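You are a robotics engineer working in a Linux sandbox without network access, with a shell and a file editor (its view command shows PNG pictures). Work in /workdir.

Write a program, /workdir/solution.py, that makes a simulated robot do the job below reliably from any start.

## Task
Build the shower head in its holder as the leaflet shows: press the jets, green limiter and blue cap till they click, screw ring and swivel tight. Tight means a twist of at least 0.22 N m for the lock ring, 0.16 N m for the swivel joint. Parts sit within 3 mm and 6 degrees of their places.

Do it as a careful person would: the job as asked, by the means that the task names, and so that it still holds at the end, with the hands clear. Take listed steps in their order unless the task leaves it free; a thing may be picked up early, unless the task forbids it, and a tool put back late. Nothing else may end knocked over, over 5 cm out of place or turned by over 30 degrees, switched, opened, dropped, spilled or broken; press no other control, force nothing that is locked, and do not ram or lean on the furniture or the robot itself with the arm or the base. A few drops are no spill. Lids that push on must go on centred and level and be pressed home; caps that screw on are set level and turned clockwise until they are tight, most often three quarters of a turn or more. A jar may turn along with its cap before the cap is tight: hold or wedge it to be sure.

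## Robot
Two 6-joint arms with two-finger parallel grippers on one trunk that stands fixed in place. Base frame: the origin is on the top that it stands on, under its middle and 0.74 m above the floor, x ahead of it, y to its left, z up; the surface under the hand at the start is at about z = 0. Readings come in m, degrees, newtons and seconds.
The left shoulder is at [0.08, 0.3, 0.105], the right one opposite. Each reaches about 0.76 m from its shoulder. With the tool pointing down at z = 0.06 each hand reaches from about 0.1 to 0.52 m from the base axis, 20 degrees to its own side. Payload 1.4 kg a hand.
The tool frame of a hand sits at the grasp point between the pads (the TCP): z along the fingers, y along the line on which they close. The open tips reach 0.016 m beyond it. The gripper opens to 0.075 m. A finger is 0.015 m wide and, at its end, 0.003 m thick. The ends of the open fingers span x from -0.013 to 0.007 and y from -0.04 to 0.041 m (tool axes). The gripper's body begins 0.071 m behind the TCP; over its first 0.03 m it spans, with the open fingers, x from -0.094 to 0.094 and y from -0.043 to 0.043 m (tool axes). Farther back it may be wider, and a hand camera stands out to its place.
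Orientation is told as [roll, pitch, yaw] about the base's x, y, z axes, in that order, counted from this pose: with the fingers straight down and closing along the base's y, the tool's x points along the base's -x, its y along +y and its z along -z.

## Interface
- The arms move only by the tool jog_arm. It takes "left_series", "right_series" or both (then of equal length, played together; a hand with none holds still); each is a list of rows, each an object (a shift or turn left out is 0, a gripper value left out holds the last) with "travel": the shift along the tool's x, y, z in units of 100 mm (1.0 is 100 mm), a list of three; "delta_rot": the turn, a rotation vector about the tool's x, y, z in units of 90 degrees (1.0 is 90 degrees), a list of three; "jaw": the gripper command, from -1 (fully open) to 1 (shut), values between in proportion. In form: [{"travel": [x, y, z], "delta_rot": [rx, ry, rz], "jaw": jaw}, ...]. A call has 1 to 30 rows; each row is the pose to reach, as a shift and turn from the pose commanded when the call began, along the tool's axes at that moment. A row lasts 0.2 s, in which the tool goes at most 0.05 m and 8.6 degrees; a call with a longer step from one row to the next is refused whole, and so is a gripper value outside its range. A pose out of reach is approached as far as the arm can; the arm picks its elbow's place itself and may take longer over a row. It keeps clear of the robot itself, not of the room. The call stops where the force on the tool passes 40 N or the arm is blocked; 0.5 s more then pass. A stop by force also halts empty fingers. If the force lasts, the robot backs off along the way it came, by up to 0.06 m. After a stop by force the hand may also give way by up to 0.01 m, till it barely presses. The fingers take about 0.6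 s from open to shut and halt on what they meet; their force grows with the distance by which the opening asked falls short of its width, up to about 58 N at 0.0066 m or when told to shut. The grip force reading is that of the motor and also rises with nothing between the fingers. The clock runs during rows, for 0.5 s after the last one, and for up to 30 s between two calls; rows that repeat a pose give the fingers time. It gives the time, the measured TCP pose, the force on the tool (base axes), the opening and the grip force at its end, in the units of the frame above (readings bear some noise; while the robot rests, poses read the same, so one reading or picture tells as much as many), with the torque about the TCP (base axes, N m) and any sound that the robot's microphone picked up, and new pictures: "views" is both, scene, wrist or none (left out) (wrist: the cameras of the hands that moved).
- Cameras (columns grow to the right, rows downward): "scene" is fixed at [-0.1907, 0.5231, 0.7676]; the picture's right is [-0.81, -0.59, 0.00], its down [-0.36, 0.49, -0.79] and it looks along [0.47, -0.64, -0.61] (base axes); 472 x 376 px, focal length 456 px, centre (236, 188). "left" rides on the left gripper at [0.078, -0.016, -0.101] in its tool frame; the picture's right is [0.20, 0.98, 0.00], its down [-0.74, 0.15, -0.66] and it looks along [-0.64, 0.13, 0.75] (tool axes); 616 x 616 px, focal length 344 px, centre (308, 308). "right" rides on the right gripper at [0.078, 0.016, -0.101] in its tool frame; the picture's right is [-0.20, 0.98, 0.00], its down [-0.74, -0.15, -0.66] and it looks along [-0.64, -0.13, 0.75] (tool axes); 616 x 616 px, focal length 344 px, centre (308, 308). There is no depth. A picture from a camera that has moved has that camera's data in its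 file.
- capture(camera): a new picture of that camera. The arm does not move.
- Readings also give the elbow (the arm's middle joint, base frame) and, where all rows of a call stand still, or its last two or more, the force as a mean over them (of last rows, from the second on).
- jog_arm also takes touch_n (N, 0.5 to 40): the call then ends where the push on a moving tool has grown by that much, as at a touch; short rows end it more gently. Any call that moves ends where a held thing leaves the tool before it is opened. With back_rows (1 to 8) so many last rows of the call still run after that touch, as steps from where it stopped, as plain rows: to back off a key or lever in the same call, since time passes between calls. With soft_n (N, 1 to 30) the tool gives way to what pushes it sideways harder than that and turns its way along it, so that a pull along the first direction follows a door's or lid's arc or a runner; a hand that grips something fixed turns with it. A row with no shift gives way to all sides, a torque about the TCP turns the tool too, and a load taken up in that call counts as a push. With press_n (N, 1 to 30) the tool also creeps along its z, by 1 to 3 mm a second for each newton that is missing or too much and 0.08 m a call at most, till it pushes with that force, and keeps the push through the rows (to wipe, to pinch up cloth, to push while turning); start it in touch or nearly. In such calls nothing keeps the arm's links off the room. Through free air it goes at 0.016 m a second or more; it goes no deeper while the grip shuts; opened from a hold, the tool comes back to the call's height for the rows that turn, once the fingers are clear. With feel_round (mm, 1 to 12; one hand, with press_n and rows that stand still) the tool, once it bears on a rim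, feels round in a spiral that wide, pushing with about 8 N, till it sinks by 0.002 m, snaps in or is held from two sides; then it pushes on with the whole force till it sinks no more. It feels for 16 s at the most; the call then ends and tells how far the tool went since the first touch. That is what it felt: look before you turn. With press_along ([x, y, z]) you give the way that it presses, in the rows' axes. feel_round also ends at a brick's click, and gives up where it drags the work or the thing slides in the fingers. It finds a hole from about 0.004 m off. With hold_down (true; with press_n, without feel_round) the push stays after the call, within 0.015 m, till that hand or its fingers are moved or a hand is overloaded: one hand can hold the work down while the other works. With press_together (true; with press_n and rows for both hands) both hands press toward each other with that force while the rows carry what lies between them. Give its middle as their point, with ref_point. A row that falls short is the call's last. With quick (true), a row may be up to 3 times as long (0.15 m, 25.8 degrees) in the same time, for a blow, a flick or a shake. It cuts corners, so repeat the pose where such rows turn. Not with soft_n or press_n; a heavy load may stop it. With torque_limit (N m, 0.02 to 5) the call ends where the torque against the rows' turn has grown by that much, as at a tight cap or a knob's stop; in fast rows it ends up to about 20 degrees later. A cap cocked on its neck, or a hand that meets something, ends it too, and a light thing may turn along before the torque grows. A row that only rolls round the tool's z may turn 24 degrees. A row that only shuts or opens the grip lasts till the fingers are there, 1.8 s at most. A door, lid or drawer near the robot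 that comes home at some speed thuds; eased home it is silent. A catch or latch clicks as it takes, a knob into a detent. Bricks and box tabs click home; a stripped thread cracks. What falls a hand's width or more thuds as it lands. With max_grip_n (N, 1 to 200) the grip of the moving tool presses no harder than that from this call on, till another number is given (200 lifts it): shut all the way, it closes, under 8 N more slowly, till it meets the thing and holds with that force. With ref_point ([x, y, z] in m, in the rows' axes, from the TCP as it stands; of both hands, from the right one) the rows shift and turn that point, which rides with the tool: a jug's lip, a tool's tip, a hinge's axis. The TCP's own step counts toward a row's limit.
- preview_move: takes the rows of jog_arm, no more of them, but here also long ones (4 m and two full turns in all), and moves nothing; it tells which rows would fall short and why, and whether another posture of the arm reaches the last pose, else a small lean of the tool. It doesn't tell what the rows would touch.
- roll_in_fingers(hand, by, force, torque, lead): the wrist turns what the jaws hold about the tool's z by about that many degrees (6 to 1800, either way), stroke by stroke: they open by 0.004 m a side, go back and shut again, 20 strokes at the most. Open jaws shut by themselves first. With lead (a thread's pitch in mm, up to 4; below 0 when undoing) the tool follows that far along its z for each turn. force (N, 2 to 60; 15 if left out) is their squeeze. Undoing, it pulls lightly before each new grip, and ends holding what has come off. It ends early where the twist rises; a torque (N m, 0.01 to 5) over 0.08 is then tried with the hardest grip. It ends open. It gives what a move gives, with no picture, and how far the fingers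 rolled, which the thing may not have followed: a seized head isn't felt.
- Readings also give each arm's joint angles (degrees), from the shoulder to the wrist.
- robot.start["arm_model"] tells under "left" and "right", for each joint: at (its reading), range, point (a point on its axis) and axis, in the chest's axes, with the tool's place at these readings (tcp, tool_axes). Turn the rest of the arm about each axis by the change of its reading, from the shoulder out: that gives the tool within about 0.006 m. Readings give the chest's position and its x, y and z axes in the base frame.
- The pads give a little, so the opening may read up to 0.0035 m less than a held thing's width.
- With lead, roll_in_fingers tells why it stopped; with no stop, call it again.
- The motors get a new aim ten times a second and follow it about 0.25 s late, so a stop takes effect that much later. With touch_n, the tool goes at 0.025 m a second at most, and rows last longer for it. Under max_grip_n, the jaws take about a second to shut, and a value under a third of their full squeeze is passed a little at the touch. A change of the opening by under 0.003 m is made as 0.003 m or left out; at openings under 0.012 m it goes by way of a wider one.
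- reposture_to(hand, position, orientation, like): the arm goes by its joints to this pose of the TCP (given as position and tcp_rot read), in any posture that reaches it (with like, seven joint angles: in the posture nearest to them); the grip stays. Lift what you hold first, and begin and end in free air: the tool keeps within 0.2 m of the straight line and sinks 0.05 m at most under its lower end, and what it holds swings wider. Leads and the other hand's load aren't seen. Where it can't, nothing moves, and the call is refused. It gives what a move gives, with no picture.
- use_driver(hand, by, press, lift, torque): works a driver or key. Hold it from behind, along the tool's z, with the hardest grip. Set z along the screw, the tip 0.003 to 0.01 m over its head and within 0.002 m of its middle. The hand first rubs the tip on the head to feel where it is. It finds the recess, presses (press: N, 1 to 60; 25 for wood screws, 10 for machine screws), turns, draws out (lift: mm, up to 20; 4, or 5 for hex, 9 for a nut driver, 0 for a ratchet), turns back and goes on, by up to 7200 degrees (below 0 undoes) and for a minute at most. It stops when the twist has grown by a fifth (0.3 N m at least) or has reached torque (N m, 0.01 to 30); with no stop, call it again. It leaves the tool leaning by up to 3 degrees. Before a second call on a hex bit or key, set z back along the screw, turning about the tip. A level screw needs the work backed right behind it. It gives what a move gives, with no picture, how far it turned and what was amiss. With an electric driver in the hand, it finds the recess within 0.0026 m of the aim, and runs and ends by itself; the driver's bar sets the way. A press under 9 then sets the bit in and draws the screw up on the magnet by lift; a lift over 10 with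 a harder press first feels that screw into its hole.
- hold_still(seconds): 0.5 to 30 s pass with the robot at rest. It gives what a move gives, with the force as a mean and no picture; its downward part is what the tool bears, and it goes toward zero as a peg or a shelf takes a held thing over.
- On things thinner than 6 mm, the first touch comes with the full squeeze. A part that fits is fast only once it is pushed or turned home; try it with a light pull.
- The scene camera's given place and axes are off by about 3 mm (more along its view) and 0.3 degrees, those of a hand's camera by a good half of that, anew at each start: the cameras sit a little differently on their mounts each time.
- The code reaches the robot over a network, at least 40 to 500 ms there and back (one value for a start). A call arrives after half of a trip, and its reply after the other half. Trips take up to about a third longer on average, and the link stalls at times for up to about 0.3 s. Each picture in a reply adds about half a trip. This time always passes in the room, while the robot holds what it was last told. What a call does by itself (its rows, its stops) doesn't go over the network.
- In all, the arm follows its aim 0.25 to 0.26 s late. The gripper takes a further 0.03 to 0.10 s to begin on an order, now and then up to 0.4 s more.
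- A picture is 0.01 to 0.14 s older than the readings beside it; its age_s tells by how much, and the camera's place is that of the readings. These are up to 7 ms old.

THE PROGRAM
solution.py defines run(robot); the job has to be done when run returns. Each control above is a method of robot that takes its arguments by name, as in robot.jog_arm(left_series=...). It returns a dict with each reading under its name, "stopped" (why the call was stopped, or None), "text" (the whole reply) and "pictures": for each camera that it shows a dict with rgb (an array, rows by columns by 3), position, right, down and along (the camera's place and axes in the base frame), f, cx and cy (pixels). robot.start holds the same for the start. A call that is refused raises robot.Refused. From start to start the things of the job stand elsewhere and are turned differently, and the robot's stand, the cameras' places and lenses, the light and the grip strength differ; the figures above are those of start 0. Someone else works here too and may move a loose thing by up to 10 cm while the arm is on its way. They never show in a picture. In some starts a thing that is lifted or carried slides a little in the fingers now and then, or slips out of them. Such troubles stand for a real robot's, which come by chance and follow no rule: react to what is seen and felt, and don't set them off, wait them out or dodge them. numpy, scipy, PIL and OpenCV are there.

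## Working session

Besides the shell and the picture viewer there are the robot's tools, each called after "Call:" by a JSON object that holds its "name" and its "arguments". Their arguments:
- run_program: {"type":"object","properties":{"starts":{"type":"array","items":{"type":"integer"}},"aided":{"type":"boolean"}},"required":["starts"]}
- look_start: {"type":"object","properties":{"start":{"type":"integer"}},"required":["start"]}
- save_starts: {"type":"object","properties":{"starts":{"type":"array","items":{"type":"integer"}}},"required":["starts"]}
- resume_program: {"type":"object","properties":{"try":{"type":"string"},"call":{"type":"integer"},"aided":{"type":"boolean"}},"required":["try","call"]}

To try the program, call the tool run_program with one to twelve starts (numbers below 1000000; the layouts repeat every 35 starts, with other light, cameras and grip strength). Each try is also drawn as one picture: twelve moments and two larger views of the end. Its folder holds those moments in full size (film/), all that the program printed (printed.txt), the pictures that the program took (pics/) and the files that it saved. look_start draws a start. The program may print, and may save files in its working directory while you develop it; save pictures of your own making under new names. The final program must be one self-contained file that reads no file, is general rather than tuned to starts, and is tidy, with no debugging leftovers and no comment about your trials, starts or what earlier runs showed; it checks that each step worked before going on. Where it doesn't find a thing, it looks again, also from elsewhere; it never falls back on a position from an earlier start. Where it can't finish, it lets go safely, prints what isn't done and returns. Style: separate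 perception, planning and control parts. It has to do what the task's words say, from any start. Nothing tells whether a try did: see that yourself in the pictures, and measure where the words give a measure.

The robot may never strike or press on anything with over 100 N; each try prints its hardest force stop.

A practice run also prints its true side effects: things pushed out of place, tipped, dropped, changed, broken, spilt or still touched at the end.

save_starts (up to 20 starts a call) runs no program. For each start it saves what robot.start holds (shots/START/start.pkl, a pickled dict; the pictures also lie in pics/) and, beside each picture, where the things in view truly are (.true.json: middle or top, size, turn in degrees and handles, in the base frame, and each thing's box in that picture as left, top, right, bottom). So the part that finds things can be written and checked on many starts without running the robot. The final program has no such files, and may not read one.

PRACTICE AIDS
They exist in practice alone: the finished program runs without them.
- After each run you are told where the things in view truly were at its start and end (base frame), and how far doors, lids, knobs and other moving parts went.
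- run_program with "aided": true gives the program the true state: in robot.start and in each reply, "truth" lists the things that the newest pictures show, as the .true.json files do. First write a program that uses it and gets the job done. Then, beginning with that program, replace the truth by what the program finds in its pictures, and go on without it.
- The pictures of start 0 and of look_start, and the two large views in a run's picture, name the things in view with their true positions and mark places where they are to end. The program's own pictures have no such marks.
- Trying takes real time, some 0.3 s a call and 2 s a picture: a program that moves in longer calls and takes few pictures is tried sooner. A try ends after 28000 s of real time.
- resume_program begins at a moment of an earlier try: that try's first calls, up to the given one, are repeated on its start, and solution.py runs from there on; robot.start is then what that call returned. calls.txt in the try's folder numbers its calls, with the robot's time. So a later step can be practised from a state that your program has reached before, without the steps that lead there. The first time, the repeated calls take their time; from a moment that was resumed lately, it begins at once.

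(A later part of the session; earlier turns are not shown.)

```bash
cd /workdir; cat src/h_arm.py src/i_hand.py
```

```text
# =============================================================================
# Control: one arm
# =============================================================================

class Arm:
    """Moves an arm by its true pose, making up for the friction and play of its joints."""

    PLAY = np.array([0.17, 0.05, 0.03, 0.04, 0.07, 0.05])
    LAG = np.array([0.27, 0.52, 0.44, 0.42, 0.42, 0.38])
    STIFFNESS = np.array([80.0, 80, 80, 10, 10, 10])

    def __init__(self, robot, side):
        self.robot, self.side, self.linkage = robot, side, Linkage(side)
        self.opening, self.load, self.sounds, self.parking = OPEN, None, [], DRAWN_IN
        told = pose_from_reading(robot.start[f"{side}_position"], robot.start[f"{side}_tcp_rot"])
        self.aim = self.linkage.solve(told)
        self.note(robot.start)
        picture = Picture(robot.start["pictures"][side], side)
        self.calibration = Calibration(self.linkage, measure_mount(side, picture, self.width, inverse(told) @ picture.told))

    def note(self, reply):
        side, self.reply = self.side, reply
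        reading = self.linkage.solve(pose_from_reading(reply[f"{side}_position"], reply[f"{side}_tcp_rot"]))
        self.reading = np.delete(reply[f"{side}_joint angles"], 2) if reading is None else reading
        self.joints = self.reading - self.PLAY * np.clip((self.aim - self.reading) / (0.55 * self.LAG), -1, 1)
        self.width, self.torque = reply[f"{side}_width"], np.array(reply[f"{side}_torque"])
        self.sounds += re.findall(r"heard: (.*)", reply.get("text") or "")

    def call(self, control, **arguments):
        try:
            return getattr(self.robot, control)(**arguments)
        except self.robot.Refused as refusal:
            raise Trouble(f"the robot refused a move ({refusal})") from None

    @property
    def pose(self):
        return self.calibration.pose(self.joints)

    def balls(self, joints):
        return arm_balls(self.calibration, joints, hand_balls(self.side, self.width, self.load))

    def picture(self):
        """What the hand's camera shows now."""
        if self.side not in (self.reply.get("pictures") or {}):
            self.reply = {**self.reply, "pictures": self.call("capture", camera=self.side)["pictures"]}
        return HandPicture(self.reply["pictures"][self.side], self.calibration, self.joints, self.width)

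    def field_of_view(self, width):
        """A picture that serves only to tell what the camera can see past fingers opened so far."""
        return HandPicture(self.robot.start["pictures"][self.side], self.calibration, self.joints, width)

    def send(self, aims, look=False, **options):
        """Plays joint aims as rows; True if all of them ran."""
        aims = self.paced(aims, 0.045)
        for first in range(0, len(aims), 30):
            batch, back = aims[first:first + 30], inverse(self.linkage.pose(self.aim))
            steps = [untwist(back @ self.linkage.pose(aim)) for aim in batch]
            rows = [{"travel": (step[:3] * 10).tolist(), "delta_rot": (step[3:] * 2 / math.pi).tolist(),
                     "jaw": 1 - 2 * self.opening / OPEN} for step in steps]
            views = "wrist" if look and first + 30 >= len(aims) else "none"
            reply = self.call("jog_arm", **{f"{self.side}_series": rows}, views=views, **options)
            self.aim = batch[-1]
            self.note(reply)
            cut_short = bool(reply["stopped"]) or "out of reach" in reply["text"]
            if "commanded pose is now the measured one" in reply["text"]:
                self.aim = self.reading
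            elif cut_short:
                self.take_aim()
            self.check_load()
            if cut_short:
                return False
        return True

    def check_load(self):
        if self.load and self.width < self.load.kind.grip_width - 0.0065:
            load, self.load = self.load, None
            raise Missing(Thing(load.kind, self.pose @ load.pose), "slipped out of the fingers")

    def take_aim(self):
        """Makes the robot's aim known again; the hand must be in free air."""
        self.aim = np.clip(self.reading, Linkage.LOW + 0.5, Linkage.HIGH - 0.5)
        position, orientation = reading_from_pose(self.linkage.pose(self.aim))
        self.note(self.call("reposture_to", hand=self.side, position=position, orientation=orientation))

    def trailing(self, joints):
        """How far each joint stays behind its aim; the shoulder's friction grows with the reach."""
        return self.LAG + self.PLAY + (0, self.linkage.wrist_reach(joints) - 0.27, 0, 0, 0, 0)

    def aims_for(self, goals):
        """Aims that lead each joint's goal by what it trails when it moves that way."""
        aims, aim, at = [], self.aim, self.joints
        for goal in goals:
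            moving = np.abs(goal - at) > 0.06
            lead = np.sign(goal - at) * self.trailing(goal)
            aim, at = np.where(moving, goal + lead, aim), np.where(moving, goal, at)
            aims.append(np.clip(aim, Linkage.LOW + 0.2, Linkage.HIGH - 0.2))
        return aims

    def paced(self, aims, stride):
        """The aims with others between them, so that no row is longer than the stride or turns too far."""
        rows = []
        for one, other in zip([self.aim, *aims], aims):
            count = 1
            while True:
                stops = np.linspace(one, other, count + 1)
                poses = [self.linkage.pose(stop) for stop in stops]
                steps = [untwist(inverse(a) @ b) for a, b in zip(poses, poses[1:])]
                excess = max(max(length(step[:3]) / stride, length(step[3:]) / 0.14) for step in steps)
                if excess <= 1:
                    break
                count = max(count + 1, int(count * excess))
            rows += list(stops[1:])
        return rows

    def follow(self, goals, stride=0.03, look=False):
        """Passes through joint goals in free air."""
        rows = self.paced(self.aims_for(goals), stride)
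        if not self.send(rows + rows[-1:] * int(look), look):
            raise Trouble(f"the {self.side} arm was stopped on its way")

    def joints_for(self, pose):
        joints = self.calibration.solve(pose)
        if self.linkage.room(joints) < -0.5:
            raise Trouble(f"a pose is out of the {self.side} arm's reach")
        return joints

    def move_straight(self, pose, look=False):
        start = self.pose
        step = untwist(inverse(start) @ pose)
        count = 1 + int(max(length(step[:3]) / 0.008, length(step[3:]) / 0.1))
        self.follow([self.joints_for(between(start, pose, (index + 1) / count)) for index in range(count)], look=look)

    def glide_down(self, pose, rise):
        """Comes down to a pose after a short run-up, so that each joint arrives from one side only."""
        goals = [self.joints_for(shift(UP * height) @ pose) for height in np.linspace(rise, 0, 2 + round(rise / 0.003))]
        way = np.where(goals[-1] >= goals[0], 1, -1)
        lead = way * self.trailing(goals[0])
        run_up = [goals[0] - lead - way * 0.25] * 2 + [goals[0] + share * lead for share in (0, 0.6, 1)]
        self.send(run_up + [goal + lead for goal in goals])

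    def sink(self, depth):
        """Goes on downward from where a glide has ended."""
        self.send([self.aim + self.joints_for(shift(-UP * depth) @ self.pose) - self.joints_for(self.pose)] * 2)

    def approach(self, pose, rise=0.006):
        """Brings the fingertips down to where this pose has them, without going too deep."""
        offset = UP * 1.5 * MM
        self.glide_down(shift(offset) @ pose, rise)
        for count in range(8):
            miss = carry(self.pose, TIPS) - carry(pose, TIPS)
            if length(miss[:2]) > (1 + count / 5) * MM or miss[2] < -0.8 * MM:
                offset = offset - 0.7 * np.clip(miss - UP * MM, -3 * MM, 3 * MM)
                self.glide_down(shift(offset) @ pose, rise)
            elif miss[2] > 0.9 * MM:
                self.sink(min(0.85 * miss[2], 3 * MM))
            else:
                break

    def pushing(self, aim, point, force):
        """The aim that adds a force at a point to this one."""
        jacobian = self.linkage.jacobian(aim + self.calibration.errors(aim), carry(inverse(self.calibration.stand), point))
        return aim + np.degrees(force @ jacobian[:3] / self.STIFFNESS)

    def relax(self):
        self.send([self.reading] * 2)

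    def grip(self, opening):
        self.opening = opening
        self.send([self.aim] * 2)
# =============================================================================
# Control: looking, taking and setting down
# =============================================================================

def squared_up(held, kind):
    """A part's pose in the tool's frame once the closing pads have centred it."""
    band = UP * (kind.tip_height + 4 * MM)
    held = turning(held[:3, 2], held[:3, 2] * (1, 0, 1), carry(held, band)) @ held
    held = shift(-Y * carry(held, band)[1]) @ held
    return held if kind.square else held @ about(UP, bearing(held[1, :2]) - 90)


class Hand(Arm):
    """An arm that looks about, finds its way and handles parts."""

    def __init__(self, robot, side, scene):
        super().__init__(robot, side)
        self.scene, self.planner = scene, None

    @property
    def held(self):
        """What the hand holds, with its pose in the world."""
        return [Thing(self.load.kind, self.pose @ self.load.pose)] if self.load else []

    def screens(self):
        return self.scene.screens() + [(thing.kind.body, thing.pose) for thing in self.held]

    def draw_in(self):
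        """From the starting pose to above the arm's own stand."""
        self.follow([self.joints - (0, 42, 0, 0, 0, 0)])
        self.take_aim()
        self.follow([DRAWN_IN])

    def calibrate(self, picture):
        """Learns from the holder if the picture shows it; gives its pose as seen from here, or None."""
        holder = self.scene.holder
        screens = self.screens()[1:] if self.scene.leaflet is not None else []
        match = locate(picture, HOLDER, holder, picture.doubt(holder) + spread(0.7, 0.2), screens)
        if match.quality < 0.55 or match.count < (60 if len(self.calibration.views) > 3 else 150):
            return None
        self.calibration.learn(picture.joints, match, holder)
        return picture.pose @ match.pose

    def survey(self, picture):
        self.scene.update(picture, self.planner.in_the_way(self, self.joints), self.held)

    def look(self):
        picture = self.picture()
        self.calibrate(picture)
        self.survey(picture)
        return picture

    def travel(self, joints, look=True):
        """Goes to a joint goal, high over the bench and clear of all that is known."""
        router = self.planner.router(self, max(self.width, self.opening), self.load)
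        margin = 0.022 if len(self.calibration.views) > 2 else 0.045
        self.follow(router.route(self.joints, joints, (0.06, margin)), look=look)

    def park(self):
        if np.abs(self.joints - self.parking).max() > 3:
            self.travel(self.parking, look=False)

    def get_bearings(self):
        """Calibrates the arm by looking at the holder from all sides."""
        pictures, middle = [], self.scene.holder[:3, 3] + UP * 0.02
        far = max(0.0, length(middle - self.linkage.root) - 0.5)
        for yaw, lean, distance in ((0, 25, 0.33), (-60, 10, 0.28), (-30, 35, 0.25), (30, 0, 0.26), (70, 25, 0.27),
                                    (-20, 0, 0.3), (40, 35, 0.3), (0, 15, 0.22)):
            joints = self.planner.view(self.planner.router(self, OPEN), middle, distance + far, yaw, lean, (0.08, 0.045))
            if joints is not None and len(self.calibration.views) < 5:
                self.travel(joints)
                pictures.append(self.picture())
                self.calibrate(pictures[-1])
        if len(self.calibration.views) < 2:
            raise Trouble(f"the {self.side} hand doesn't see the holder")
        for picture in pictures:
            self.scene.refine_leaflet(picture)
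        for picture in pictures:
            self.scene.update(picture, self.planner.in_the_way(self, picture.joints))

    def rise(self, height, look=False):
        """Goes straight up, as far as the arm can."""
        for share in (1, 0.7, 0.45, 0.2):
            pose = shift(UP * height * share) @ self.pose
            if self.linkage.room(self.calibration.solve(pose)) > 0.5:
                return self.move_straight(pose, look)

    def hover_over(self, grasp):
        """Goes over a part and looks; gives the part as now seen if it still lies as the grasp expects."""
        planned = grasp.thing
        self.opening = opening_for(planned.kind)
        self.travel(self.joints_for(shift(UP * HOVER) @ grasp.tool))
        planned.merit *= 0.3
        picture = self.look()
        near = [thing for thing in self.scene.of_kind(planned.kind) if length(thing.place - planned.place) < 0.04]
        if not near:
            raise Missing(planned, "has been moved")
        thing = min(near, key=lambda thing: length(thing.place - planned.place))
        turned = angle_between(thing.pose[:3, 2], planned.pose[:3, 2])
        router = self.planner.router(self, self.opening, without=thing)
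        free = self.planner.ease(router, grasp.tool, (0.01, HOVER), 1 * MM) > -math.inf
        return (thing, picture) if free and length(thing.place - planned.place) < 0.008 and turned < 10 else (None, None)

    def close_on(self, grasp, thing, picture):
        """Goes down over a part, following it by eye, and shuts the fingers on it."""
        kind, planned = thing.kind, grasp.thing
        estimate = Estimate(kind.body, thing.pose, on_bench(thing.pose, 1.5, 4) + picture.doubt(thing.pose))
        self.scene.forget(thing)

        def tool_pose():
            estimate.refine(picture, self.scene.screens())
            if estimate.match.count > 15 and estimate.match.quality < 0.2:
                raise Missing(thing, "isn't where it was seen")
            lying = abs(planned.pose[2, 2]) < 0.9
            yaw = bearing(estimate.pose[:, 2]) - bearing(planned.pose[:, 2]) if lying else 0
            return stance(carry(estimate.pose, kind.middle), yaw) @ shift(-planned.place) @ grasp.tool

        self.move_straight(shift(UP * 0.016) @ tool_pose(), look=True)
        picture = self.picture()
        goal = tool_pose()
        for _ in range(2):
            self.approach(goal)
            picture = self.picture()
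            goal = tool_pose()
            if length((goal - self.pose)[:3, 3]) < 1.8 * MM:
                break
        held = squared_up(inverse(self.pose) @ estimate.pose, kind)
        self.shut_on(Thing(kind, held))

    def shut_on(self, load):
        self.grip(0)
        if abs(self.width + 1.5 * MM - load.kind.grip_width) > 4 * MM:
            self.grip(opening_for(load.kind))
            raise Missing(Thing(load.kind, self.pose @ load.pose), "wasn't gripped as planned")
        self.load = load

    def watch_load(self, picture):
        """Measures how the part sits between the pads, along which it may have slid and turned."""
        kind, held, tool = self.load.kind, self.load.pose, self.pose
        screens, pads = self.scene.screens(), (0, 0, 0.011)

        def fitted(pose, millimetres, degrees):
            in_pads = np.kron(np.eye(2), pose[:3, :3])
            doubt = in_pads.T @ spread((millimetres, 0.4, millimetres), (0.7, degrees, 1.5)) @ in_pads
            return locate(picture, kind.body, tool @ pose, doubt, screens)

        match = fitted(held, 0.9, 1)
        slid = max((fitted(about(Y, turn, pads) @ held, 2.5, 5) for turn in (0, -9, 9)), key=lambda each: each.quality)
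        match = slid if slid.quality > match.quality + 0.1 else match
        if match.quality > 0.3:
            self.load = Thing(kind, self.calibration.mount @ match.pose)

    def lift(self):
        self.rise(HOVER, look=True)
        self.watch_load(self.picture())

    def let_go(self, opening=None):
        self.relax()
        load, self.load = self.load, None
        self.grip(opening or opening_for(load.kind))

    def put_down(self, pose):
        """Lowers the held part onto the bench till it stands, and leaves it."""
        kind = self.load.kind
        for depth in np.arange(2.5, 14, 2.5) * MM:
            goal = shift(-UP * depth) @ pose @ inverse(self.load.pose)
            self.glide_down(goal, depth + 0.008)
            if (self.pose - goal)[2, 3] > 1.5 * MM:
                break
        placed = shift((self.held[0].pose - pose)[:3, 3] * (1, 1, 0)) @ pose
        self.let_go()
        self.scene.loose.append(Thing(kind, placed, 10))
        self.rise(HOVER, look=True)
        self.look()
```

```bash
cd /workdir; cat src/j_fit.py src/k_job.py
```

```text
# =============================================================================
# Control: putting a part in
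# =============================================================================

class Fitting:
    """One step of the leaflet, from the moment that a hand holds the part.

    mark is the plate's pose as the hand has last seen it; held and yaw tell how the hand comes at the part.
    """

    def __init__(self, hand, step):
        self.hand, self.step, self.scene, self.planner = hand, step, hand.scene, hand.planner
        self.mark, self.entry, self.held = self.scene.holder @ self.scene.plate, None, None
        self.offset, self.yaw, self.height = np.zeros(3), 0.0, step.free
        self.part = Thing(step.kind, self.mark @ shift(step.spot + UP * step.home))
        self.hover = self.planner.hover_height(step)
        self.left = self.fast = False

    def part_pose(self, height, turn=0.0):
        return stance(carry(self.mark, self.step.spot) + self.offset + UP * height, self.yaw + turn)

    def tool_pose(self, height, turn=0.0):
        return self.part_pose(height, turn) @ inverse(self.held)

    def foot(self):
        """Where the foot of the held part is, from the middle of its place at the level of the bench."""
        return (self.hand.pose @ self.held)[:3, 3] - carry(self.mark, self.step.spot)

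    def plan_on(self, held, entry):
        self.held, self.entry, self.offset = held, entry, np.zeros(3)
        self.yaw = entry.yaw + wrapped(bearing(self.mark[:, 0]) - bearing(self.scene.holder[:, 0]))

    # ---- looking

    def sight_mark(self, picture):
        """Finds the plate, which has some play in the holder, by what the part is to be lined up with."""
        seen = self.hand.calibrate(picture)
        holder, doubt = (self.scene.holder, picture.doubt(self.scene.holder)) if seen is None else (seen, 0)
        body, at = self.step.guide
        guide = Estimate(body, holder @ self.scene.plate @ at, spread((0.6, 0.6, 0.1), (0.05, 0.05, 0.6)) + doubt)
        found = guide.refine(picture, [screen for screen in self.hand.screens()[1:] if screen[0] is not body], 0.4)
        if not found and seen is None:
            return
        top = UP * max(self.step.mouth - at[2, 3], 0)
        place = carry(guide.pose, top) - UP * at[2, 3] - top
        self.mark = stance(place, bearing((guide.pose if body is PLATE else holder @ self.scene.plate)[:, 0]))
        if found and seen is not None and body in (PLATE, STEM):
            plate = inverse(stance(holder[:3, 3], bearing(holder[:, 0]))) @ self.mark
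            self.scene.plate = between(self.scene.plate, stance(plate[:3, 3] * (1, 1, 0), bearing(plate[:, 0])), 0.5)

    def look_from_near(self, tool, body, pose, shunned=()):
        """A picture of a body on the holder from near a tool pose."""
        joints = self.planner.vantage(self.hand, tool, body, pose, shunned)
        self.hand.travel(self.hand.joints_for(tool) if joints is None else joints)
        picture = self.hand.picture()
        if self.hand.load:
            self.hand.watch_load(picture)
        self.sight_mark(picture)
        return picture

    def in_place(self):
        """Looks whether the part sits in its place, fast or not, and notes how high."""
        step, hand, tried = self.step, self.hand, []
        if self.part not in self.scene.built:
            self.scene.built.append(self.part)
        for _ in range(3):
            picture = self.look_from_near(hand.pose, step.kind.body, self.part.pose, tried)
            tried.append(hand.joints)
            expected = self.mark @ shift(step.spot + UP * (step.home if self.fast else self.height))
            part = Estimate(step.kind.body, expected, spread((0.7, 0.7, 2.5), (1, 1, 2)))
            screens = [screen for screen in self.scene.screens() if screen[0] is not part.body]
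            if part.refine(picture, screens, 0.3 if step.kind.chrome else 0.45) and part.match.count > 20:
                self.height = (part.pose - self.mark)[2, 3]
                if step.home - 2.5 * MM < self.height < (step.home if self.fast else step.free) + 2.5 * MM:
                    return True
        self.scene.built.remove(self.part)
        return False

    # ---- putting in

    def line_up(self):
        """Carries the part over its place and measures both."""
        hand, (body, at) = self.hand, self.step.guide
        for count in range(4):
            entry = self.planner.entry(hand, self.step, hand.load.pose)
            if not entry:
                raise Trouble(f"the {self.step.kind.name} can't be put in as it is held")
            self.plan_on(hand.load.pose, entry)
            if count == 0:
                self.look_from_near(self.tool_pose(self.hover), body, self.mark @ at)
                continue
            hand.travel(hand.joints_for(self.tool_pose(self.hover)))
            hand.watch_load(hand.picture())
            if tilt_of(hand.pose @ hand.load.pose) < 4:
                break
        self.plan_on(hand.load.pose, self.entry)

    def enter(self):
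        """Dips the part at its place and around it till it passes the rim."""
        hand, step = self.hand, self.step
        depth = min(6 * MM, step.mouth - step.free + 2 * MM)
        rings = [radius * MM * out for radius, count in ((0, 3), (1.1, 6), (2.2, 10))
                 for out in spokes(np.arange(count) * math.tau / count)]
        hand.move_straight(self.tool_pose(step.mouth + 9 * MM))
        trailing = np.zeros(3)
        for aside in rings:
            self.offset = aside - trailing
            hand.glide_down(self.tool_pose(step.mouth - depth), depth + 5 * MM)
            foot = self.foot()
            if foot[2] < step.mouth - min(3.2 * MM, step.mouth - step.free - 1.2 * MM) or self.clicked():
                self.offset = foot * (1, 1, 0)
                return
            trailing = trailing + 0.5 * (foot - aside) * (1, 1, 0)
        self.offset = np.zeros(3)
        raise Trouble(f"the {step.kind.name} doesn't go in")

    def lower(self):
        """Slides the part down as far as it goes freely."""
        hand, step = self.hand, self.step
        if self.foot()[2] > step.free + 6 * MM:
            hand.move_straight(self.tool_pose(step.free + 4 * MM))
        for depth, turn in ((2, 0), (4, 3), (4, -3), (6, 0)):
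            if self.foot()[2] < step.free + 1.2 * MM:
                return
            hand.send(hand.aims_for([hand.joints_for(self.tool_pose(step.free - depth * MM, turn))] * 2))
        if self.foot()[2] > step.free + 2.5 * MM:
            raise Trouble(f"the {step.kind.name} sticks on its way down")

    def leave(self):
        """Opens the fingers and goes up till they are clear of the part."""
        hand, step = self.hand, self.step
        hand.let_go(step.kind.grip_width + 0.016)
        self.left = True
        hand.rise(self.hover - step.home + (0.01 if step.spot.any() else -0.01))

    def put_in(self):
        step = self.step
        self.line_up()
        self.hand.sounds.clear()
        self.enter()
        self.lower()
        if step.fixing == "snap":
            self.push(range(9, 25, 3))
        elif step.fixing == "screw":
            self.turn(self.foot()[2], self.entry.stroke)
        self.leave()
        self.fast = step.fixing == "rest" or (step.fixing == "snap" and self.clicked())

    # ---- making fast

    def come_down(self, hold, opening):
        """Brings the empty hand down to the part in its place."""
        hand = self.hand
        hand.opening = opening
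        self.plan_on(*self.planner.best_hold(hand, self.step, hold, opening))
        above = self.tool_pose(self.height + 0.025)
        hand.travel(hand.joints_for(above))
        picture, kind = hand.picture(), self.step.kind
        self.sight_mark(picture)
        part = Estimate(kind.body, self.part_pose(self.height), spread((1, 1, 1), (0.5, 0.5, 1)))
        if part.refine(picture, [screen for screen in self.scene.screens() if screen[0] is not kind.body]):
            self.mark = shift((part.pose - self.part_pose(self.height))[:3, 3]) @ self.mark
        hand.move_straight(self.tool_pose(self.height + 0.008))
        hand.approach(self.tool_pose(self.height))

    def secure(self):
        if self.step.fixing == "screw":
            self.screw()
        else:
            self.press_from_above()

    def clicked(self):
        return any("snap" in sound or "click" in sound for sound in self.hand.sounds)

    def push(self, forces):
        """Pushes straight down, harder each time, till the part clicks."""
        hand = self.hand
        joints, point = hand.joints, carry(self.mark, self.step.spot) + UP * self.step.free
        for force in forces:
            if self.clicked() or not hand.send([hand.pushing(joints, point, -UP * force)] * 2):
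                break

    def press_from_above(self):
        """Presses the part with the tips of the shut fingers."""
        hand = self.hand
        self.come_down(pressing, 0)
        hand.glide_down(self.tool_pose(self.height - 6 * MM), 0.006)
        self.push(range(12, 37, 4))
        hand.relax()
        hand.rise(0.03)
        hand.grip(opening_for(self.step.kind))
        self.fast = self.clicked()

    def screw(self):
        """Turns the part clockwise, stroke by stroke, till it is tight."""
        hand, step, opening = self.hand, self.step, self.step.kind.grip_width + 0.014
        self.come_down(holding, opening)
        total = 0.0
        while total < 2200:
            hand.shut_on(Thing(step.kind, self.held))
            self.offset = self.foot() * (1, 1, 0)
            turned, self.fast = self.turn(self.foot()[2], self.entry.stroke)
            if self.fast:
                return self.leave()
            total += turned
            self.height, self.offset = max(self.height - PITCH * turned / 360, step.home), np.zeros(3)
            hand.let_go(opening)
            hand.follow([hand.joints_for(self.tool_pose(self.height + 3 * MM, -back)) for back in np.r_[turned:0:-10, 0]])
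            hand.approach(self.tool_pose(self.height), 0.003)
        raise Trouble(f"the {step.kind.name} doesn't get tight")

    def turn(self, height, stroke):
        """One stroke under a light push; gives how far the hand turned and whether the part is tight."""
        hand = self.hand

        def aims(turns):
            goals = [hand.joints_for(self.tool_pose(height - PITCH * turn / 360, -turn)) for turn in turns]
            return [hand.pushing(aim, self.part_pose(height)[:3, 3], -3 * UP) for aim in hand.aims_for(goals)]

        def turned():
            return wrapped(self.yaw - bearing((hand.pose @ self.held)[:, 0]))

        if hand.send(aims(range(5, stroke + 1, 5)), torque_limit=0.17):
            return turned(), False
        self.offset, twists = self.foot() * (1, 1, 0), []
        for turn in np.arange(turned() + 2, stroke + 6, 2):
            hand.send(aims([turn]) * 2)
            twists.append(hand.torque[2])
            if twists[-1] > self.step.twist + 0.23:
                return turned(), True
            if len(twists) > 5 and max(twists[-4:]) < 0.15:
                break
        return max(turned(), 10), len(twists) > 8 and np.median(twists[-8:]) > self.step.twist + 0.1
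# =============================================================================
# Control: the whole job
# =============================================================================

class Job:
    def __init__(self, robot):
        self.robot, self.scene, self.builder, self.active = robot, Scene(), None, None
        self.hands = [Hand(robot, side, self.scene) for side in ("right", "left")]
        self.planner = Planner(self.scene, self.hands)
        self.to_do = list(STEPS)
        for hand in self.hands:
            hand.planner = self.planner

    def overview(self):
        return Picture(self.robot.capture(camera="scene")["pictures"]["scene"], "scene")

    def first_looks(self):
        """Pictures that can be had before anything is known, each with the hand that took it."""
        yield self.overview(), None
        yield Picture(self.robot.start["pictures"]["scene"], "scene"), None
        for swing in (20, 50, 0, 75, -25):
            for hand in self.hands:
                hand.follow([DRAWN_IN + (swing, 0, 0, 0, 0, 0)], look=True)
                yield hand.picture(), hand
            yield self.overview(), None

    def find_fixtures(self):
        scene, pictures = self.scene, []
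        for picture, hand in self.first_looks():
            if scene.holder is None:
                scene.holder = find_holder(picture, scene.masks(picture))
            if not hand or (scene.holder is not None and hand.calibrate(picture) is not None):
                pictures.append(picture)
            if scene.holder is not None:
                leaflet = find_leaflet(pictures, [scene.masks(each) for each in pictures], scene.holder)
                if leaflet is not None:
                    return scene.settle(scene.holder, leaflet)
        raise Trouble("the holder and the leaflet weren't found")

    def get_ready(self):
        for hand in self.hands:
            hand.draw_in()
        self.find_fixtures()
        for hand in self.hands:
            hand.parking = self.planner.parking(hand)
        self.builder = min(self.hands, key=lambda hand: length(self.scene.holder[:3, 3] - hand.linkage.root)
                           - 0.03 * hand.linkage.sign)
        self.use(self.builder)
        self.search(lambda: not self.unfound(), None, 10)

    def use(self, hand):
        """Clears the way for a hand and sees that it is calibrated."""
        for other in self.hands:
            if other is not hand:
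                other.park()
        self.active = hand
        if len(hand.calibration.views) < 3:
            hand.get_bearings()
        return hand

    def unfound(self):
        kinds = [step.kind for step in self.to_do]
        return [kind for kind in KINDS if len(self.scene.of_kind(kind)) < kinds.count(kind)]

    def search(self, found, around, views):
        """Looks at those parts of the bench that haven't been seen, first near a place, till found() holds."""
        scene = self.scene
        weights = np.exp(-np.linalg.norm(scene.cells - scene.holder[:3, 3], axis=1) ** 2 / (2 * 0.22 ** 2))
        if around is not None:
            weights += 30 * np.exp(-np.linalg.norm((scene.cells - around)[:, :2], axis=1) ** 2 / (2 * 0.075 ** 2))
        weights *= self.planner.space(STAND_BALLS).distances(scene.cells + UP * 0.005)[1:].min(0) > 0
        for count in range(views):
            if not found() and count % 4 == 1:
                scene.update(self.overview(), self.planner.robot_balls())
            if found():
                break
            wanted = weights.reshape(scene.unseen.shape) * (scene.unseen + 0.02)
            hand, joints = self.planner.search_view(wanted, self.active)
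            if hand:
                self.use(hand).opening = OPEN
                hand.travel(joints)
                hand.look()
        return found()

    def plan(self, step, may_relay):
        """A grasp for a part of the step's kind, and the rest in which to set it down first, if it has to be."""
        things = sorted(self.scene.of_kind(step.kind), key=lambda thing: -thing.merit)
        grasps = [self.planner.direct_grasp(hand, thing, step) for thing in things for hand in self.hands]
        best = max(filter(None, grasps), key=lambda grasp: grasp.ease + 4 * (grasp.arm is self.active), default=None)
        if best and (best.ease > 35 or not may_relay):
            return best, None
        for thing in things:
            relay = self.planner.relay(self.builder, thing, step)
            if relay and not (best and relay[0].ease - tilt_cost(relay[0].tilt) + 18 < best.ease):
                return relay
        if best:
            return best, None
        for thing in things:
            self.scene.forget(thing)
        raise Trouble(f"no {step.kind.name} lies where it can be taken")

    def fetch(self, step):
        """Gives a hand that holds a part for the step."""
        relays = 0
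        for _ in range(12):
            if not self.search(lambda: self.scene.of_kind(step.kind), None, 14):
                raise Trouble(f"no {step.kind.name} was found")
            grasp, rest = self.plan(step, relays == 0)
            hand = self.use(grasp.arm)
            thing, picture = hand.hover_over(grasp)
            if thing:
                hand.close_on(grasp, thing, picture)
                hand.lift()
                if rest is None:
                    return hand
                self.set_down(hand, rest, step)
                relays += 1
        raise Trouble(f"the {step.kind.name} couldn't be brought to hand")

    def set_down(self, hand, rest, step):
        handy = self.planner.handy_for(self.builder, step)
        for _ in range(4):
            pose = (self.planner.set_down(hand, hand.held[0], hand.load.pose, rest, self.builder, handy))
            if pose is None:
                break
            hand.travel(hand.joints_for(shift(UP * 0.035) @ pose @ inverse(hand.load.pose)))
            hand.watch_load(hand.look())
            gaps = self.planner.router(hand, hand.width, hand.load).gaps(hand.joints_for(pose @ inverse(hand.load.pose)))
            if gaps[1] > 4 * MM:
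                return hand.put_down(pose)
        raise Trouble(f"no spot was found for the {step.kind.name}")

    def free_hands(self, step):
        """Brings the hands back to free air, empty."""
        for hand in self.hands:
            if hand.pose[2, 3] < 0.2:
                hand.rise(HOVER)
            if hand.load:
                self.set_down(hand, step.kind.rests[0], step)

    def carry_out(self, step):
        """Takes a part, puts it in and makes it fast, looking after each of these and mending what went wrong."""
        fitting = trouble = None
        for _ in range(12):
            try:
                if trouble:
                    fitting = None if fitting and fitting.hand.load and not fitting.left else fitting
                    self.free_hands(step)
                if fitting and self.use(fitting.hand) and fitting.in_place():
                    if fitting.fast:
                        return
                    fitting.secure()
                else:
                    if fitting or isinstance(trouble, Missing):
                        self.scene.unseen[:] = True
                        near = trouble.thing.place if isinstance(trouble, Missing) else fitting.part.place
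                        fitting = None
                        self.search(lambda: step.kind not in self.unfound(), near, 8)
                    fitting = Fitting(self.fetch(step), step)
                    fitting.put_in()
                trouble = None
            except Trouble as new_trouble:
                trouble = new_trouble
                print(f"Trying again: {trouble}.")
        raise trouble or Trouble(f"the {step.kind.name} doesn't get fast in its place")

    def build(self):
        self.get_ready()
        while self.to_do:
            self.carry_out(self.to_do[0])
            self.to_do.pop(0)

    def finish(self):
        for hand in self.hands:
            hand.park()


def run(robot):
    job = Job(robot)
    try:
        job.build()
        print("The shower head is built.")
    except Trouble as trouble:
        print(f"Giving up: {trouble}. Not done: {', '.join(step.kind.name for step in job.to_do)}.")
    job.finish()
```

```bash
cd /workdir; cat src/c_vision.py src/d_calibration.py
```

```text
# =============================================================================
# Perception: pictures, and fitting the models' edges to them
# =============================================================================

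class Picture:
    """A picture with its camera; pose is the camera's pose in the world."""

    def __init__(self, data, camera):
        self.camera, self.masks = camera, None
        self.rgb = np.ascontiguousarray(data["rgb"]).astype(np.float32) / 255
        self.lab = cv2.cvtColor(self.rgb, cv2.COLOR_RGB2Lab)
        self.size = np.array(self.rgb.shape[1::-1])
        self.focal, self.centre = float(data["f"]), np.array([data["cx"], data["cy"]]) - 0.5
        left, _, right = np.linalg.svd(np.array([data["right"], data["down"], data["along"]]).T)
        self.told = frame(left @ right, data["position"])
        self.covered = np.zeros(self.rgb.shape[:2], bool)

    @property
    def pose(self):
        return self.told

    def doubt(self, thing):
        """The covariance with which a thing of known pose is foreseen in the picture."""
        return spread(5, 0.4)

    def pixels(self, points):
        """Where points of the camera's frame show."""
        return points[..., :2] / np.maximum(points[..., 2:], 1e-3) * self.focal + self.centre

    def rays(self, pixels):
        flat = (np.asarray(pixels, float) - self.centre) / self.focal
        return np.concatenate([flat, np.ones(flat.shape[:-1] + (1,))], -1)

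    def on_level(self, pixels, height=0.0):
        """Where the rays through these pixels meet a level plane of the world."""
        pose = self.pose
        rays = self.rays(pixels) @ pose[:3, :3].T
        return pose[:3, 3] + rays * (pose[2, 3] - height) / np.maximum(-rays[..., 2:], 0.05)

    def shows(self, points):
        """Whether points of the camera's frame are in the picture and clear of the gripper."""
        pixels = self.pixels(points)
        inside = (points[:, 2] > 0.02) & (pixels > 3).all(1) & (pixels < self.size - 4).all(1)
        columns, rows = np.rint(pixels[inside]).astype(int).T
        inside[inside] = ~self.covered[rows, columns]
        return inside


def sampled(image, pixels):
    pixels = pixels.astype(np.float32)
    return cv2.remap(image, pixels[..., 0], pixels[..., 1], cv2.INTER_LINEAR, borderMode=cv2.BORDER_REPLICATE)


def fill_hull(mask, pixels):
    """Sets the mask within the convex hull of the pixels."""
    hull = cv2.convexHull(np.rint(np.clip(pixels, -9999, 9999) * 8).astype(np.int32))
    return cv2.fillConvexPoly(mask, hull, 1, shift=3)


class Trace:
    """The visible edge points of a body in a picture; pose takes the body to the camera's frame."""

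    def __init__(self, picture, body, pose, screens=()):
        eye = inverse(pose)[:3, 3]
        edges = body.outline(eye)
        points = carry(pose, edges.points)
        pixels = picture.pixels(points)
        along = picture.pixels(carry(pose, edges.points + 1e-4 * edges.tangents)) - pixels
        out = picture.pixels(carry(pose, edges.points + 1e-4 * edges.outwards)) - pixels
        normals = along[:, ::-1] * (1, -1) / (np.linalg.norm(along, axis=1, keepdims=True) + 1e-12)
        normals *= np.where((normals * out).sum(1) < 0, -1, 1)[:, None]
        seen = picture.shows(points)
        seen[seen] = ~blocked(body.solids, eye, edges.points[seen], -0.15 * MM)
        rims = seen & edges.rim
        beside = pixels[rims] + normals[rims] * (0.25 * MM * picture.focal / points[rims, 2:])
        seen[rims] = ~blocked(body.solids, eye, carry(inverse(pose), picture.rays(beside) * (points[rims, 2:] + 0.2)))
        for screen, screen_pose in screens:
            back = inverse(screen_pose)
            seen[seen] = ~blocked(screen.solids, back[:3, 3], carry(back, points[seen]), 0.7 * MM)
        self.picture, self.pose, self.count, self.index = picture, pose, int(seen.sum()), np.flatnonzero(seen)
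        self.own, self.points, self.pixels = edges.points[seen], points[seen], pixels[seen]
        self.normals, self.contrast, self.rim = normals[seen], edges.contrast[seen], edges.rim[seen]

    def strength(self, reach):
        """How much the picture changes at each half-pixel step across each edge point."""
        steps = np.arange(-reach - 1, reach + 1.01, 0.5)
        across = self.pixels[:, None] + steps[:, None] * self.normals[:, None]
        along = self.normals[:, None, ::-1] * (1, -1)
        colours = sum(sampled(self.picture.lab, across + k * along) for k in (-1, 0, 1)) / 3
        change = (colours[:, 3:-1] - colours[:, 1:-3]) / 2 + (colours[:, 4:] - colours[:, :-4]) / 4
        signed = np.maximum(change[..., 0] * self.contrast[:, None], 0)
        return steps[2:-2], np.where(self.contrast[:, None], signed, np.linalg.norm(change * (1, 1.3, 1.3), axis=2))

    def offsets(self, reach):
        """How far out of each point the picture's edge lies, and how clear it is (0 to 1)."""
        steps, strength = self.strength(reach)
        inner = strength[:, 1:-1]
        peaks = (inner >= strength[:, :-2]) & (inner > strength[:, 2:])
        scores = peaks * np.sqrt(inner) * np.exp(-(steps[1:-1] / reach) ** 2)
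        best = scores.argmax(1) + 1
        before, top, after = (strength[np.arange(self.count), best + k] for k in (-1, 0, 1))
        fine = np.clip((before - after) / 2 / np.minimum(before - 2 * top + after, -1e-6), -0.5, 0.5)
        return steps[best] + fine / 2, (scores.max(1) > 0) * top ** 2 / (top ** 2 + 9)

    def jacobian(self):
        """How far each point moves across its edge when the body shifts and turns in its own frame."""
        depth = self.points[:, 2:]
        inward = -(self.normals * self.points[:, :2]).sum(1, keepdims=True) / depth
        slope = np.hstack([self.normals, inward]) * self.picture.focal / depth @ self.pose[:3, :3]
        return np.hstack([slope, np.cross(self.own, slope)])


# pose: body to camera; quality: the share of edge points that agree; information: from the picture alone.
Match = namedtuple("Match", "pose quality count information")


def spread(millimetres, degrees):
    """The covariance of a pose that may be off by so much along and about its three axes."""
    return np.diag(np.r_[np.broadcast_to(millimetres, 3) * MM, np.radians(np.broadcast_to(degrees, 3))] ** 2)


def fit_edges(picture, body, guess, doubt, reaches=(4, 2.5, 2), screens=(), start=None):
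    """Moves a guessed pose till the body's edges lie on those of the picture."""
    pose, prior = guess if start is None else start, np.linalg.inv(doubt)
    for reach in reaches:
        trace = Trace(picture, body, pose, screens)
        if trace.count < 8:
            return Match(pose, 0.0, trace.count, np.zeros((6, 6)))
        (offsets, clarity), slopes = trace.offsets(reach), trace.jacobian()
        pull, step = prior @ untwist(inverse(guess) @ pose), np.zeros(6)
        for scale in np.geomspace(reach * 0.7, max(reach * 0.15, 0.45), 7):
            weights = clarity / (1 + ((offsets - slopes @ step) / scale) ** 2) ** 2 / max(scale, 0.8) ** 2
            information = slopes.T @ (slopes * weights[:, None])
            step = np.linalg.solve(information + prior, slopes.T @ (weights * offsets) - pull)
        pose = pose @ twist(step)
    agree = np.abs(offsets - slopes @ step) < 0.9
    return Match(pose, float((clarity * agree).mean()), trace.count, information)


def slide_onto_edges(picture, body, guess, span, screens=()):
    """The guess, shifted across the picture by up to span pixels to where most edges agree."""
    trace = Trace(picture, body, guess, screens)
    if trace.count < 8:
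        return guess
    steps, strength = trace.strength(span * 1.42 + 2)
    strength = cv2.GaussianBlur(strength / (strength + 5), (0, 0), sigmaX=min(1 + span / 12, 3), sigmaY=0.01)
    ticks = np.linspace(-span, span, min(2 * round(span) + 1, 51))
    moves = np.stack(np.meshgrid(ticks, ticks), -1).reshape(-1, 2)
    cells = np.rint((moves @ trace.normals.T - steps[0]) * 2).astype(int)
    best = moves[strength[np.arange(trace.count), cells].sum(1).argmax()]
    middle = trace.pixels.mean(0)
    return turning(picture.rays(middle), picture.rays(middle + best)) @ guess


def locate(picture, body, pose, doubt, screens=()):
    """Finds a body that is expected at a pose in the world; screens are bodies that may hide it."""
    back = inverse(picture.pose)
    guess, screens = back @ pose, [(screen, back @ at) for screen, at in screens]
    span = min(45, 2.5 * math.sqrt(doubt.diagonal()[:3].max()) * picture.focal / length(guess[:3, 3]))
    if span < 3:
        return fit_edges(picture, body, guess, doubt, screens=screens)
    rolls, reaches = ((0, -3, 3), (10, 6, 4, 2.5, 2)) if doubt[5, 5] > 0.03 ** 2 and span > 15 else ((0,), (4, 2.5, 2))
    starts = [slide_onto_edges(picture, body, about(guess[:3, 3], roll) @ guess, span, screens) for roll in rolls]
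    return max((fit_edges(picture, body, guess, doubt, reaches, screens, start) for start in starts),
               key=lambda match: match.quality)


class Estimate:
    """A body's pose, refined from one picture to the next while the camera moves a little."""

    def __init__(self, body, pose, doubt):
        self.body, self.pose, self.doubt, self.match = body, pose, doubt, None

    def refine(self, picture, screens=(), least=0.3):
        """True if the picture showed the body."""
        self.doubt = self.doubt + spread(1, 0.25)
        match = self.match = locate(picture, self.body, self.pose, self.doubt, screens)
        if match.quality > least:
            self.pose = picture.pose @ match.pose
            self.doubt = np.linalg.inv(np.linalg.inv(self.doubt) + match.information)
        return match.quality > least
# =============================================================================
# Perception: where a hand and its camera truly are
# =============================================================================

def measure_mount(side, picture, width, told):
    """The camera's pose in the tool's frame, from where it shows the fingers."""
    match = fit_edges(picture, fingers_body(side, width), inverse(told), spread(2, 0.17), (14, 10, 6, 4, 2.5, 2))
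    return inverse(match.pose) if match.quality > 0.5 else told


class HandPicture(Picture):
    """A picture of a hand's camera, whose pose follows the arm's calibration."""

    PALM = np.array([(-94, -60, -67), (-94, 60, -67), (8, 60, -67), (8, -60, -67), (20, -60, -130), (20, 60, -130)])

    def __init__(self, data, calibration, joints, width):
        super().__init__(data, calibration.linkage.side)
        self.calibration, self.joints, self.width = calibration, joints, width
        fingers = [[finger_point(self.camera, width, finger, *point) for point in piece]
                   for finger in (1, -1) for piece in FINGER_PIECES]
        mask = np.zeros(self.covered.shape, np.uint8)
        for points in (*fingers, self.PALM):
            fill_hull(mask, self.pixels(carry(inverse(calibration.mount), np.array(points) * MM)))
        self.covered = cv2.dilate(mask, np.ones((5, 5), np.uint8)) > 0

    @property
    def pose(self):
        return self.calibration.camera(self.joints)

    def doubt(self, thing):
        return self.calibration.doubt(self.joints, thing)


class Calibration:
    """Learns from views of the holder how an arm differs from its readings.

    The values are the joints' zero errors, their sag, and errors of the arm's stand and of its tool.
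    """

    USUAL = np.radians(np.r_[np.zeros(6), 0.3, 0.0, 0.35, np.zeros(12)])
    SPREAD = np.r_[np.radians([1, 1.2, 1.2, 3.5, 3.5, 3.5, 0.25, 0.4, 0.3]),
                   0.02, 0.02, 0.007, np.radians([0.7, 1, 3]), 0.002, 0.002, 0.002, np.radians([0.25, 0.25, 0.25])]
    VIEW_ERROR = spread(0.4, 0.15)

    def __init__(self, linkage, mount):
        self.linkage, self.mount = linkage, mount
        self.views = []
        self.adopt(self.USUAL, np.diag(self.SPREAD ** 2))

    def adopt(self, values, covariance):
        self.values, self.covariance = values, covariance
        self.stand = shift(self.linkage.root) @ twist(values[9:15]) @ shift(-self.linkage.root)
        self.tool = twist(values[15:21])

    @staticmethod
    def loads(joints):
        """The weight that bears on each joint, in units of its own."""
        upper, fore, wrist = np.sin(np.radians(np.cumsum(joints[1:4]) - (0, Linkage.CRANK, 0)))
        loads = np.zeros((6, 3))
        loads[1:4] = np.diag([upper + 0.6 * fore + 0.15 * wrist, 0.6 * fore + 0.15 * wrist, wrist])
        return loads

    def errors(self, joints):
        return np.degrees(self.values[:6] + self.loads(joints) @ self.values[6:9])

    def pose(self, joints):
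        """The tool's true pose."""
        return self.stand @ self.linkage.pose(joints + self.errors(joints)) @ self.tool

    def camera(self, joints):
        return self.pose(joints) @ self.mount

    def solve(self, pose):
        """The joint readings at which the tool truly has this pose."""
        true = self.linkage.solve(inverse(self.stand) @ pose @ inverse(self.tool))
        return None if true is None else true - self.errors(true - np.degrees(self.values[:6]))

    def slopes(self, joints, thing):
        """How a thing seen from these joints seems to move, in its own frame, with each value."""
        points, axes, _ = self.linkage.chain(joints + self.errors(joints))
        tool = self.pose(joints)

        def turns(points, axes):
            return np.hstack([np.cross(axes, thing[:3, 3] - points) @ thing[:3, :3], axes @ thing[:3, :3]]).T

        def shifts(axes):
            return np.hstack([axes @ thing[:3, :3], np.zeros((3, 3))]).T

        of_joints = turns(carry(self.stand, points), axes @ self.stand[:3, :3].T)
        return np.hstack([of_joints, of_joints @ self.loads(joints), shifts(np.eye(3)),
                          turns(self.linkage.root, np.eye(3)), shifts(tool[:3, :3].T),
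                          turns(tool[:3, 3], tool[:3, :3].T)])

    def doubt(self, joints, thing):
        """The covariance with which a thing of known pose is foreseen in the picture."""
        slopes = self.slopes(joints, thing)
        return slopes @ self.covariance @ slopes.T + self.VIEW_ERROR

    def learn(self, joints, match, thing):
        weight = match.information @ np.linalg.inv(np.eye(6) + self.VIEW_ERROR @ match.information)
        self.views.append((joints, match.pose, thing, weight))
        for _ in range(3 if len(self.views) < 8 else 1):
            total = np.diag(self.SPREAD ** -2.0)
            pull = total @ (self.USUAL - self.values)
            for joints, seen, thing, weight in self.views:
                miss = untwist(inverse(thing) @ self.camera(joints) @ seen)
                slopes = self.slopes(joints, thing)
                trust = 1 if len(self.views) < 6 or seen is match.pose else 1 / math.sqrt(1 + miss @ weight @ miss / 20)
                total += trust * slopes.T @ weight @ slopes
                pull -= trust * slopes.T @ weight @ miss
            self.adopt(self.values + np.linalg.solve(total, pull), np.linalg.inv(total))
```

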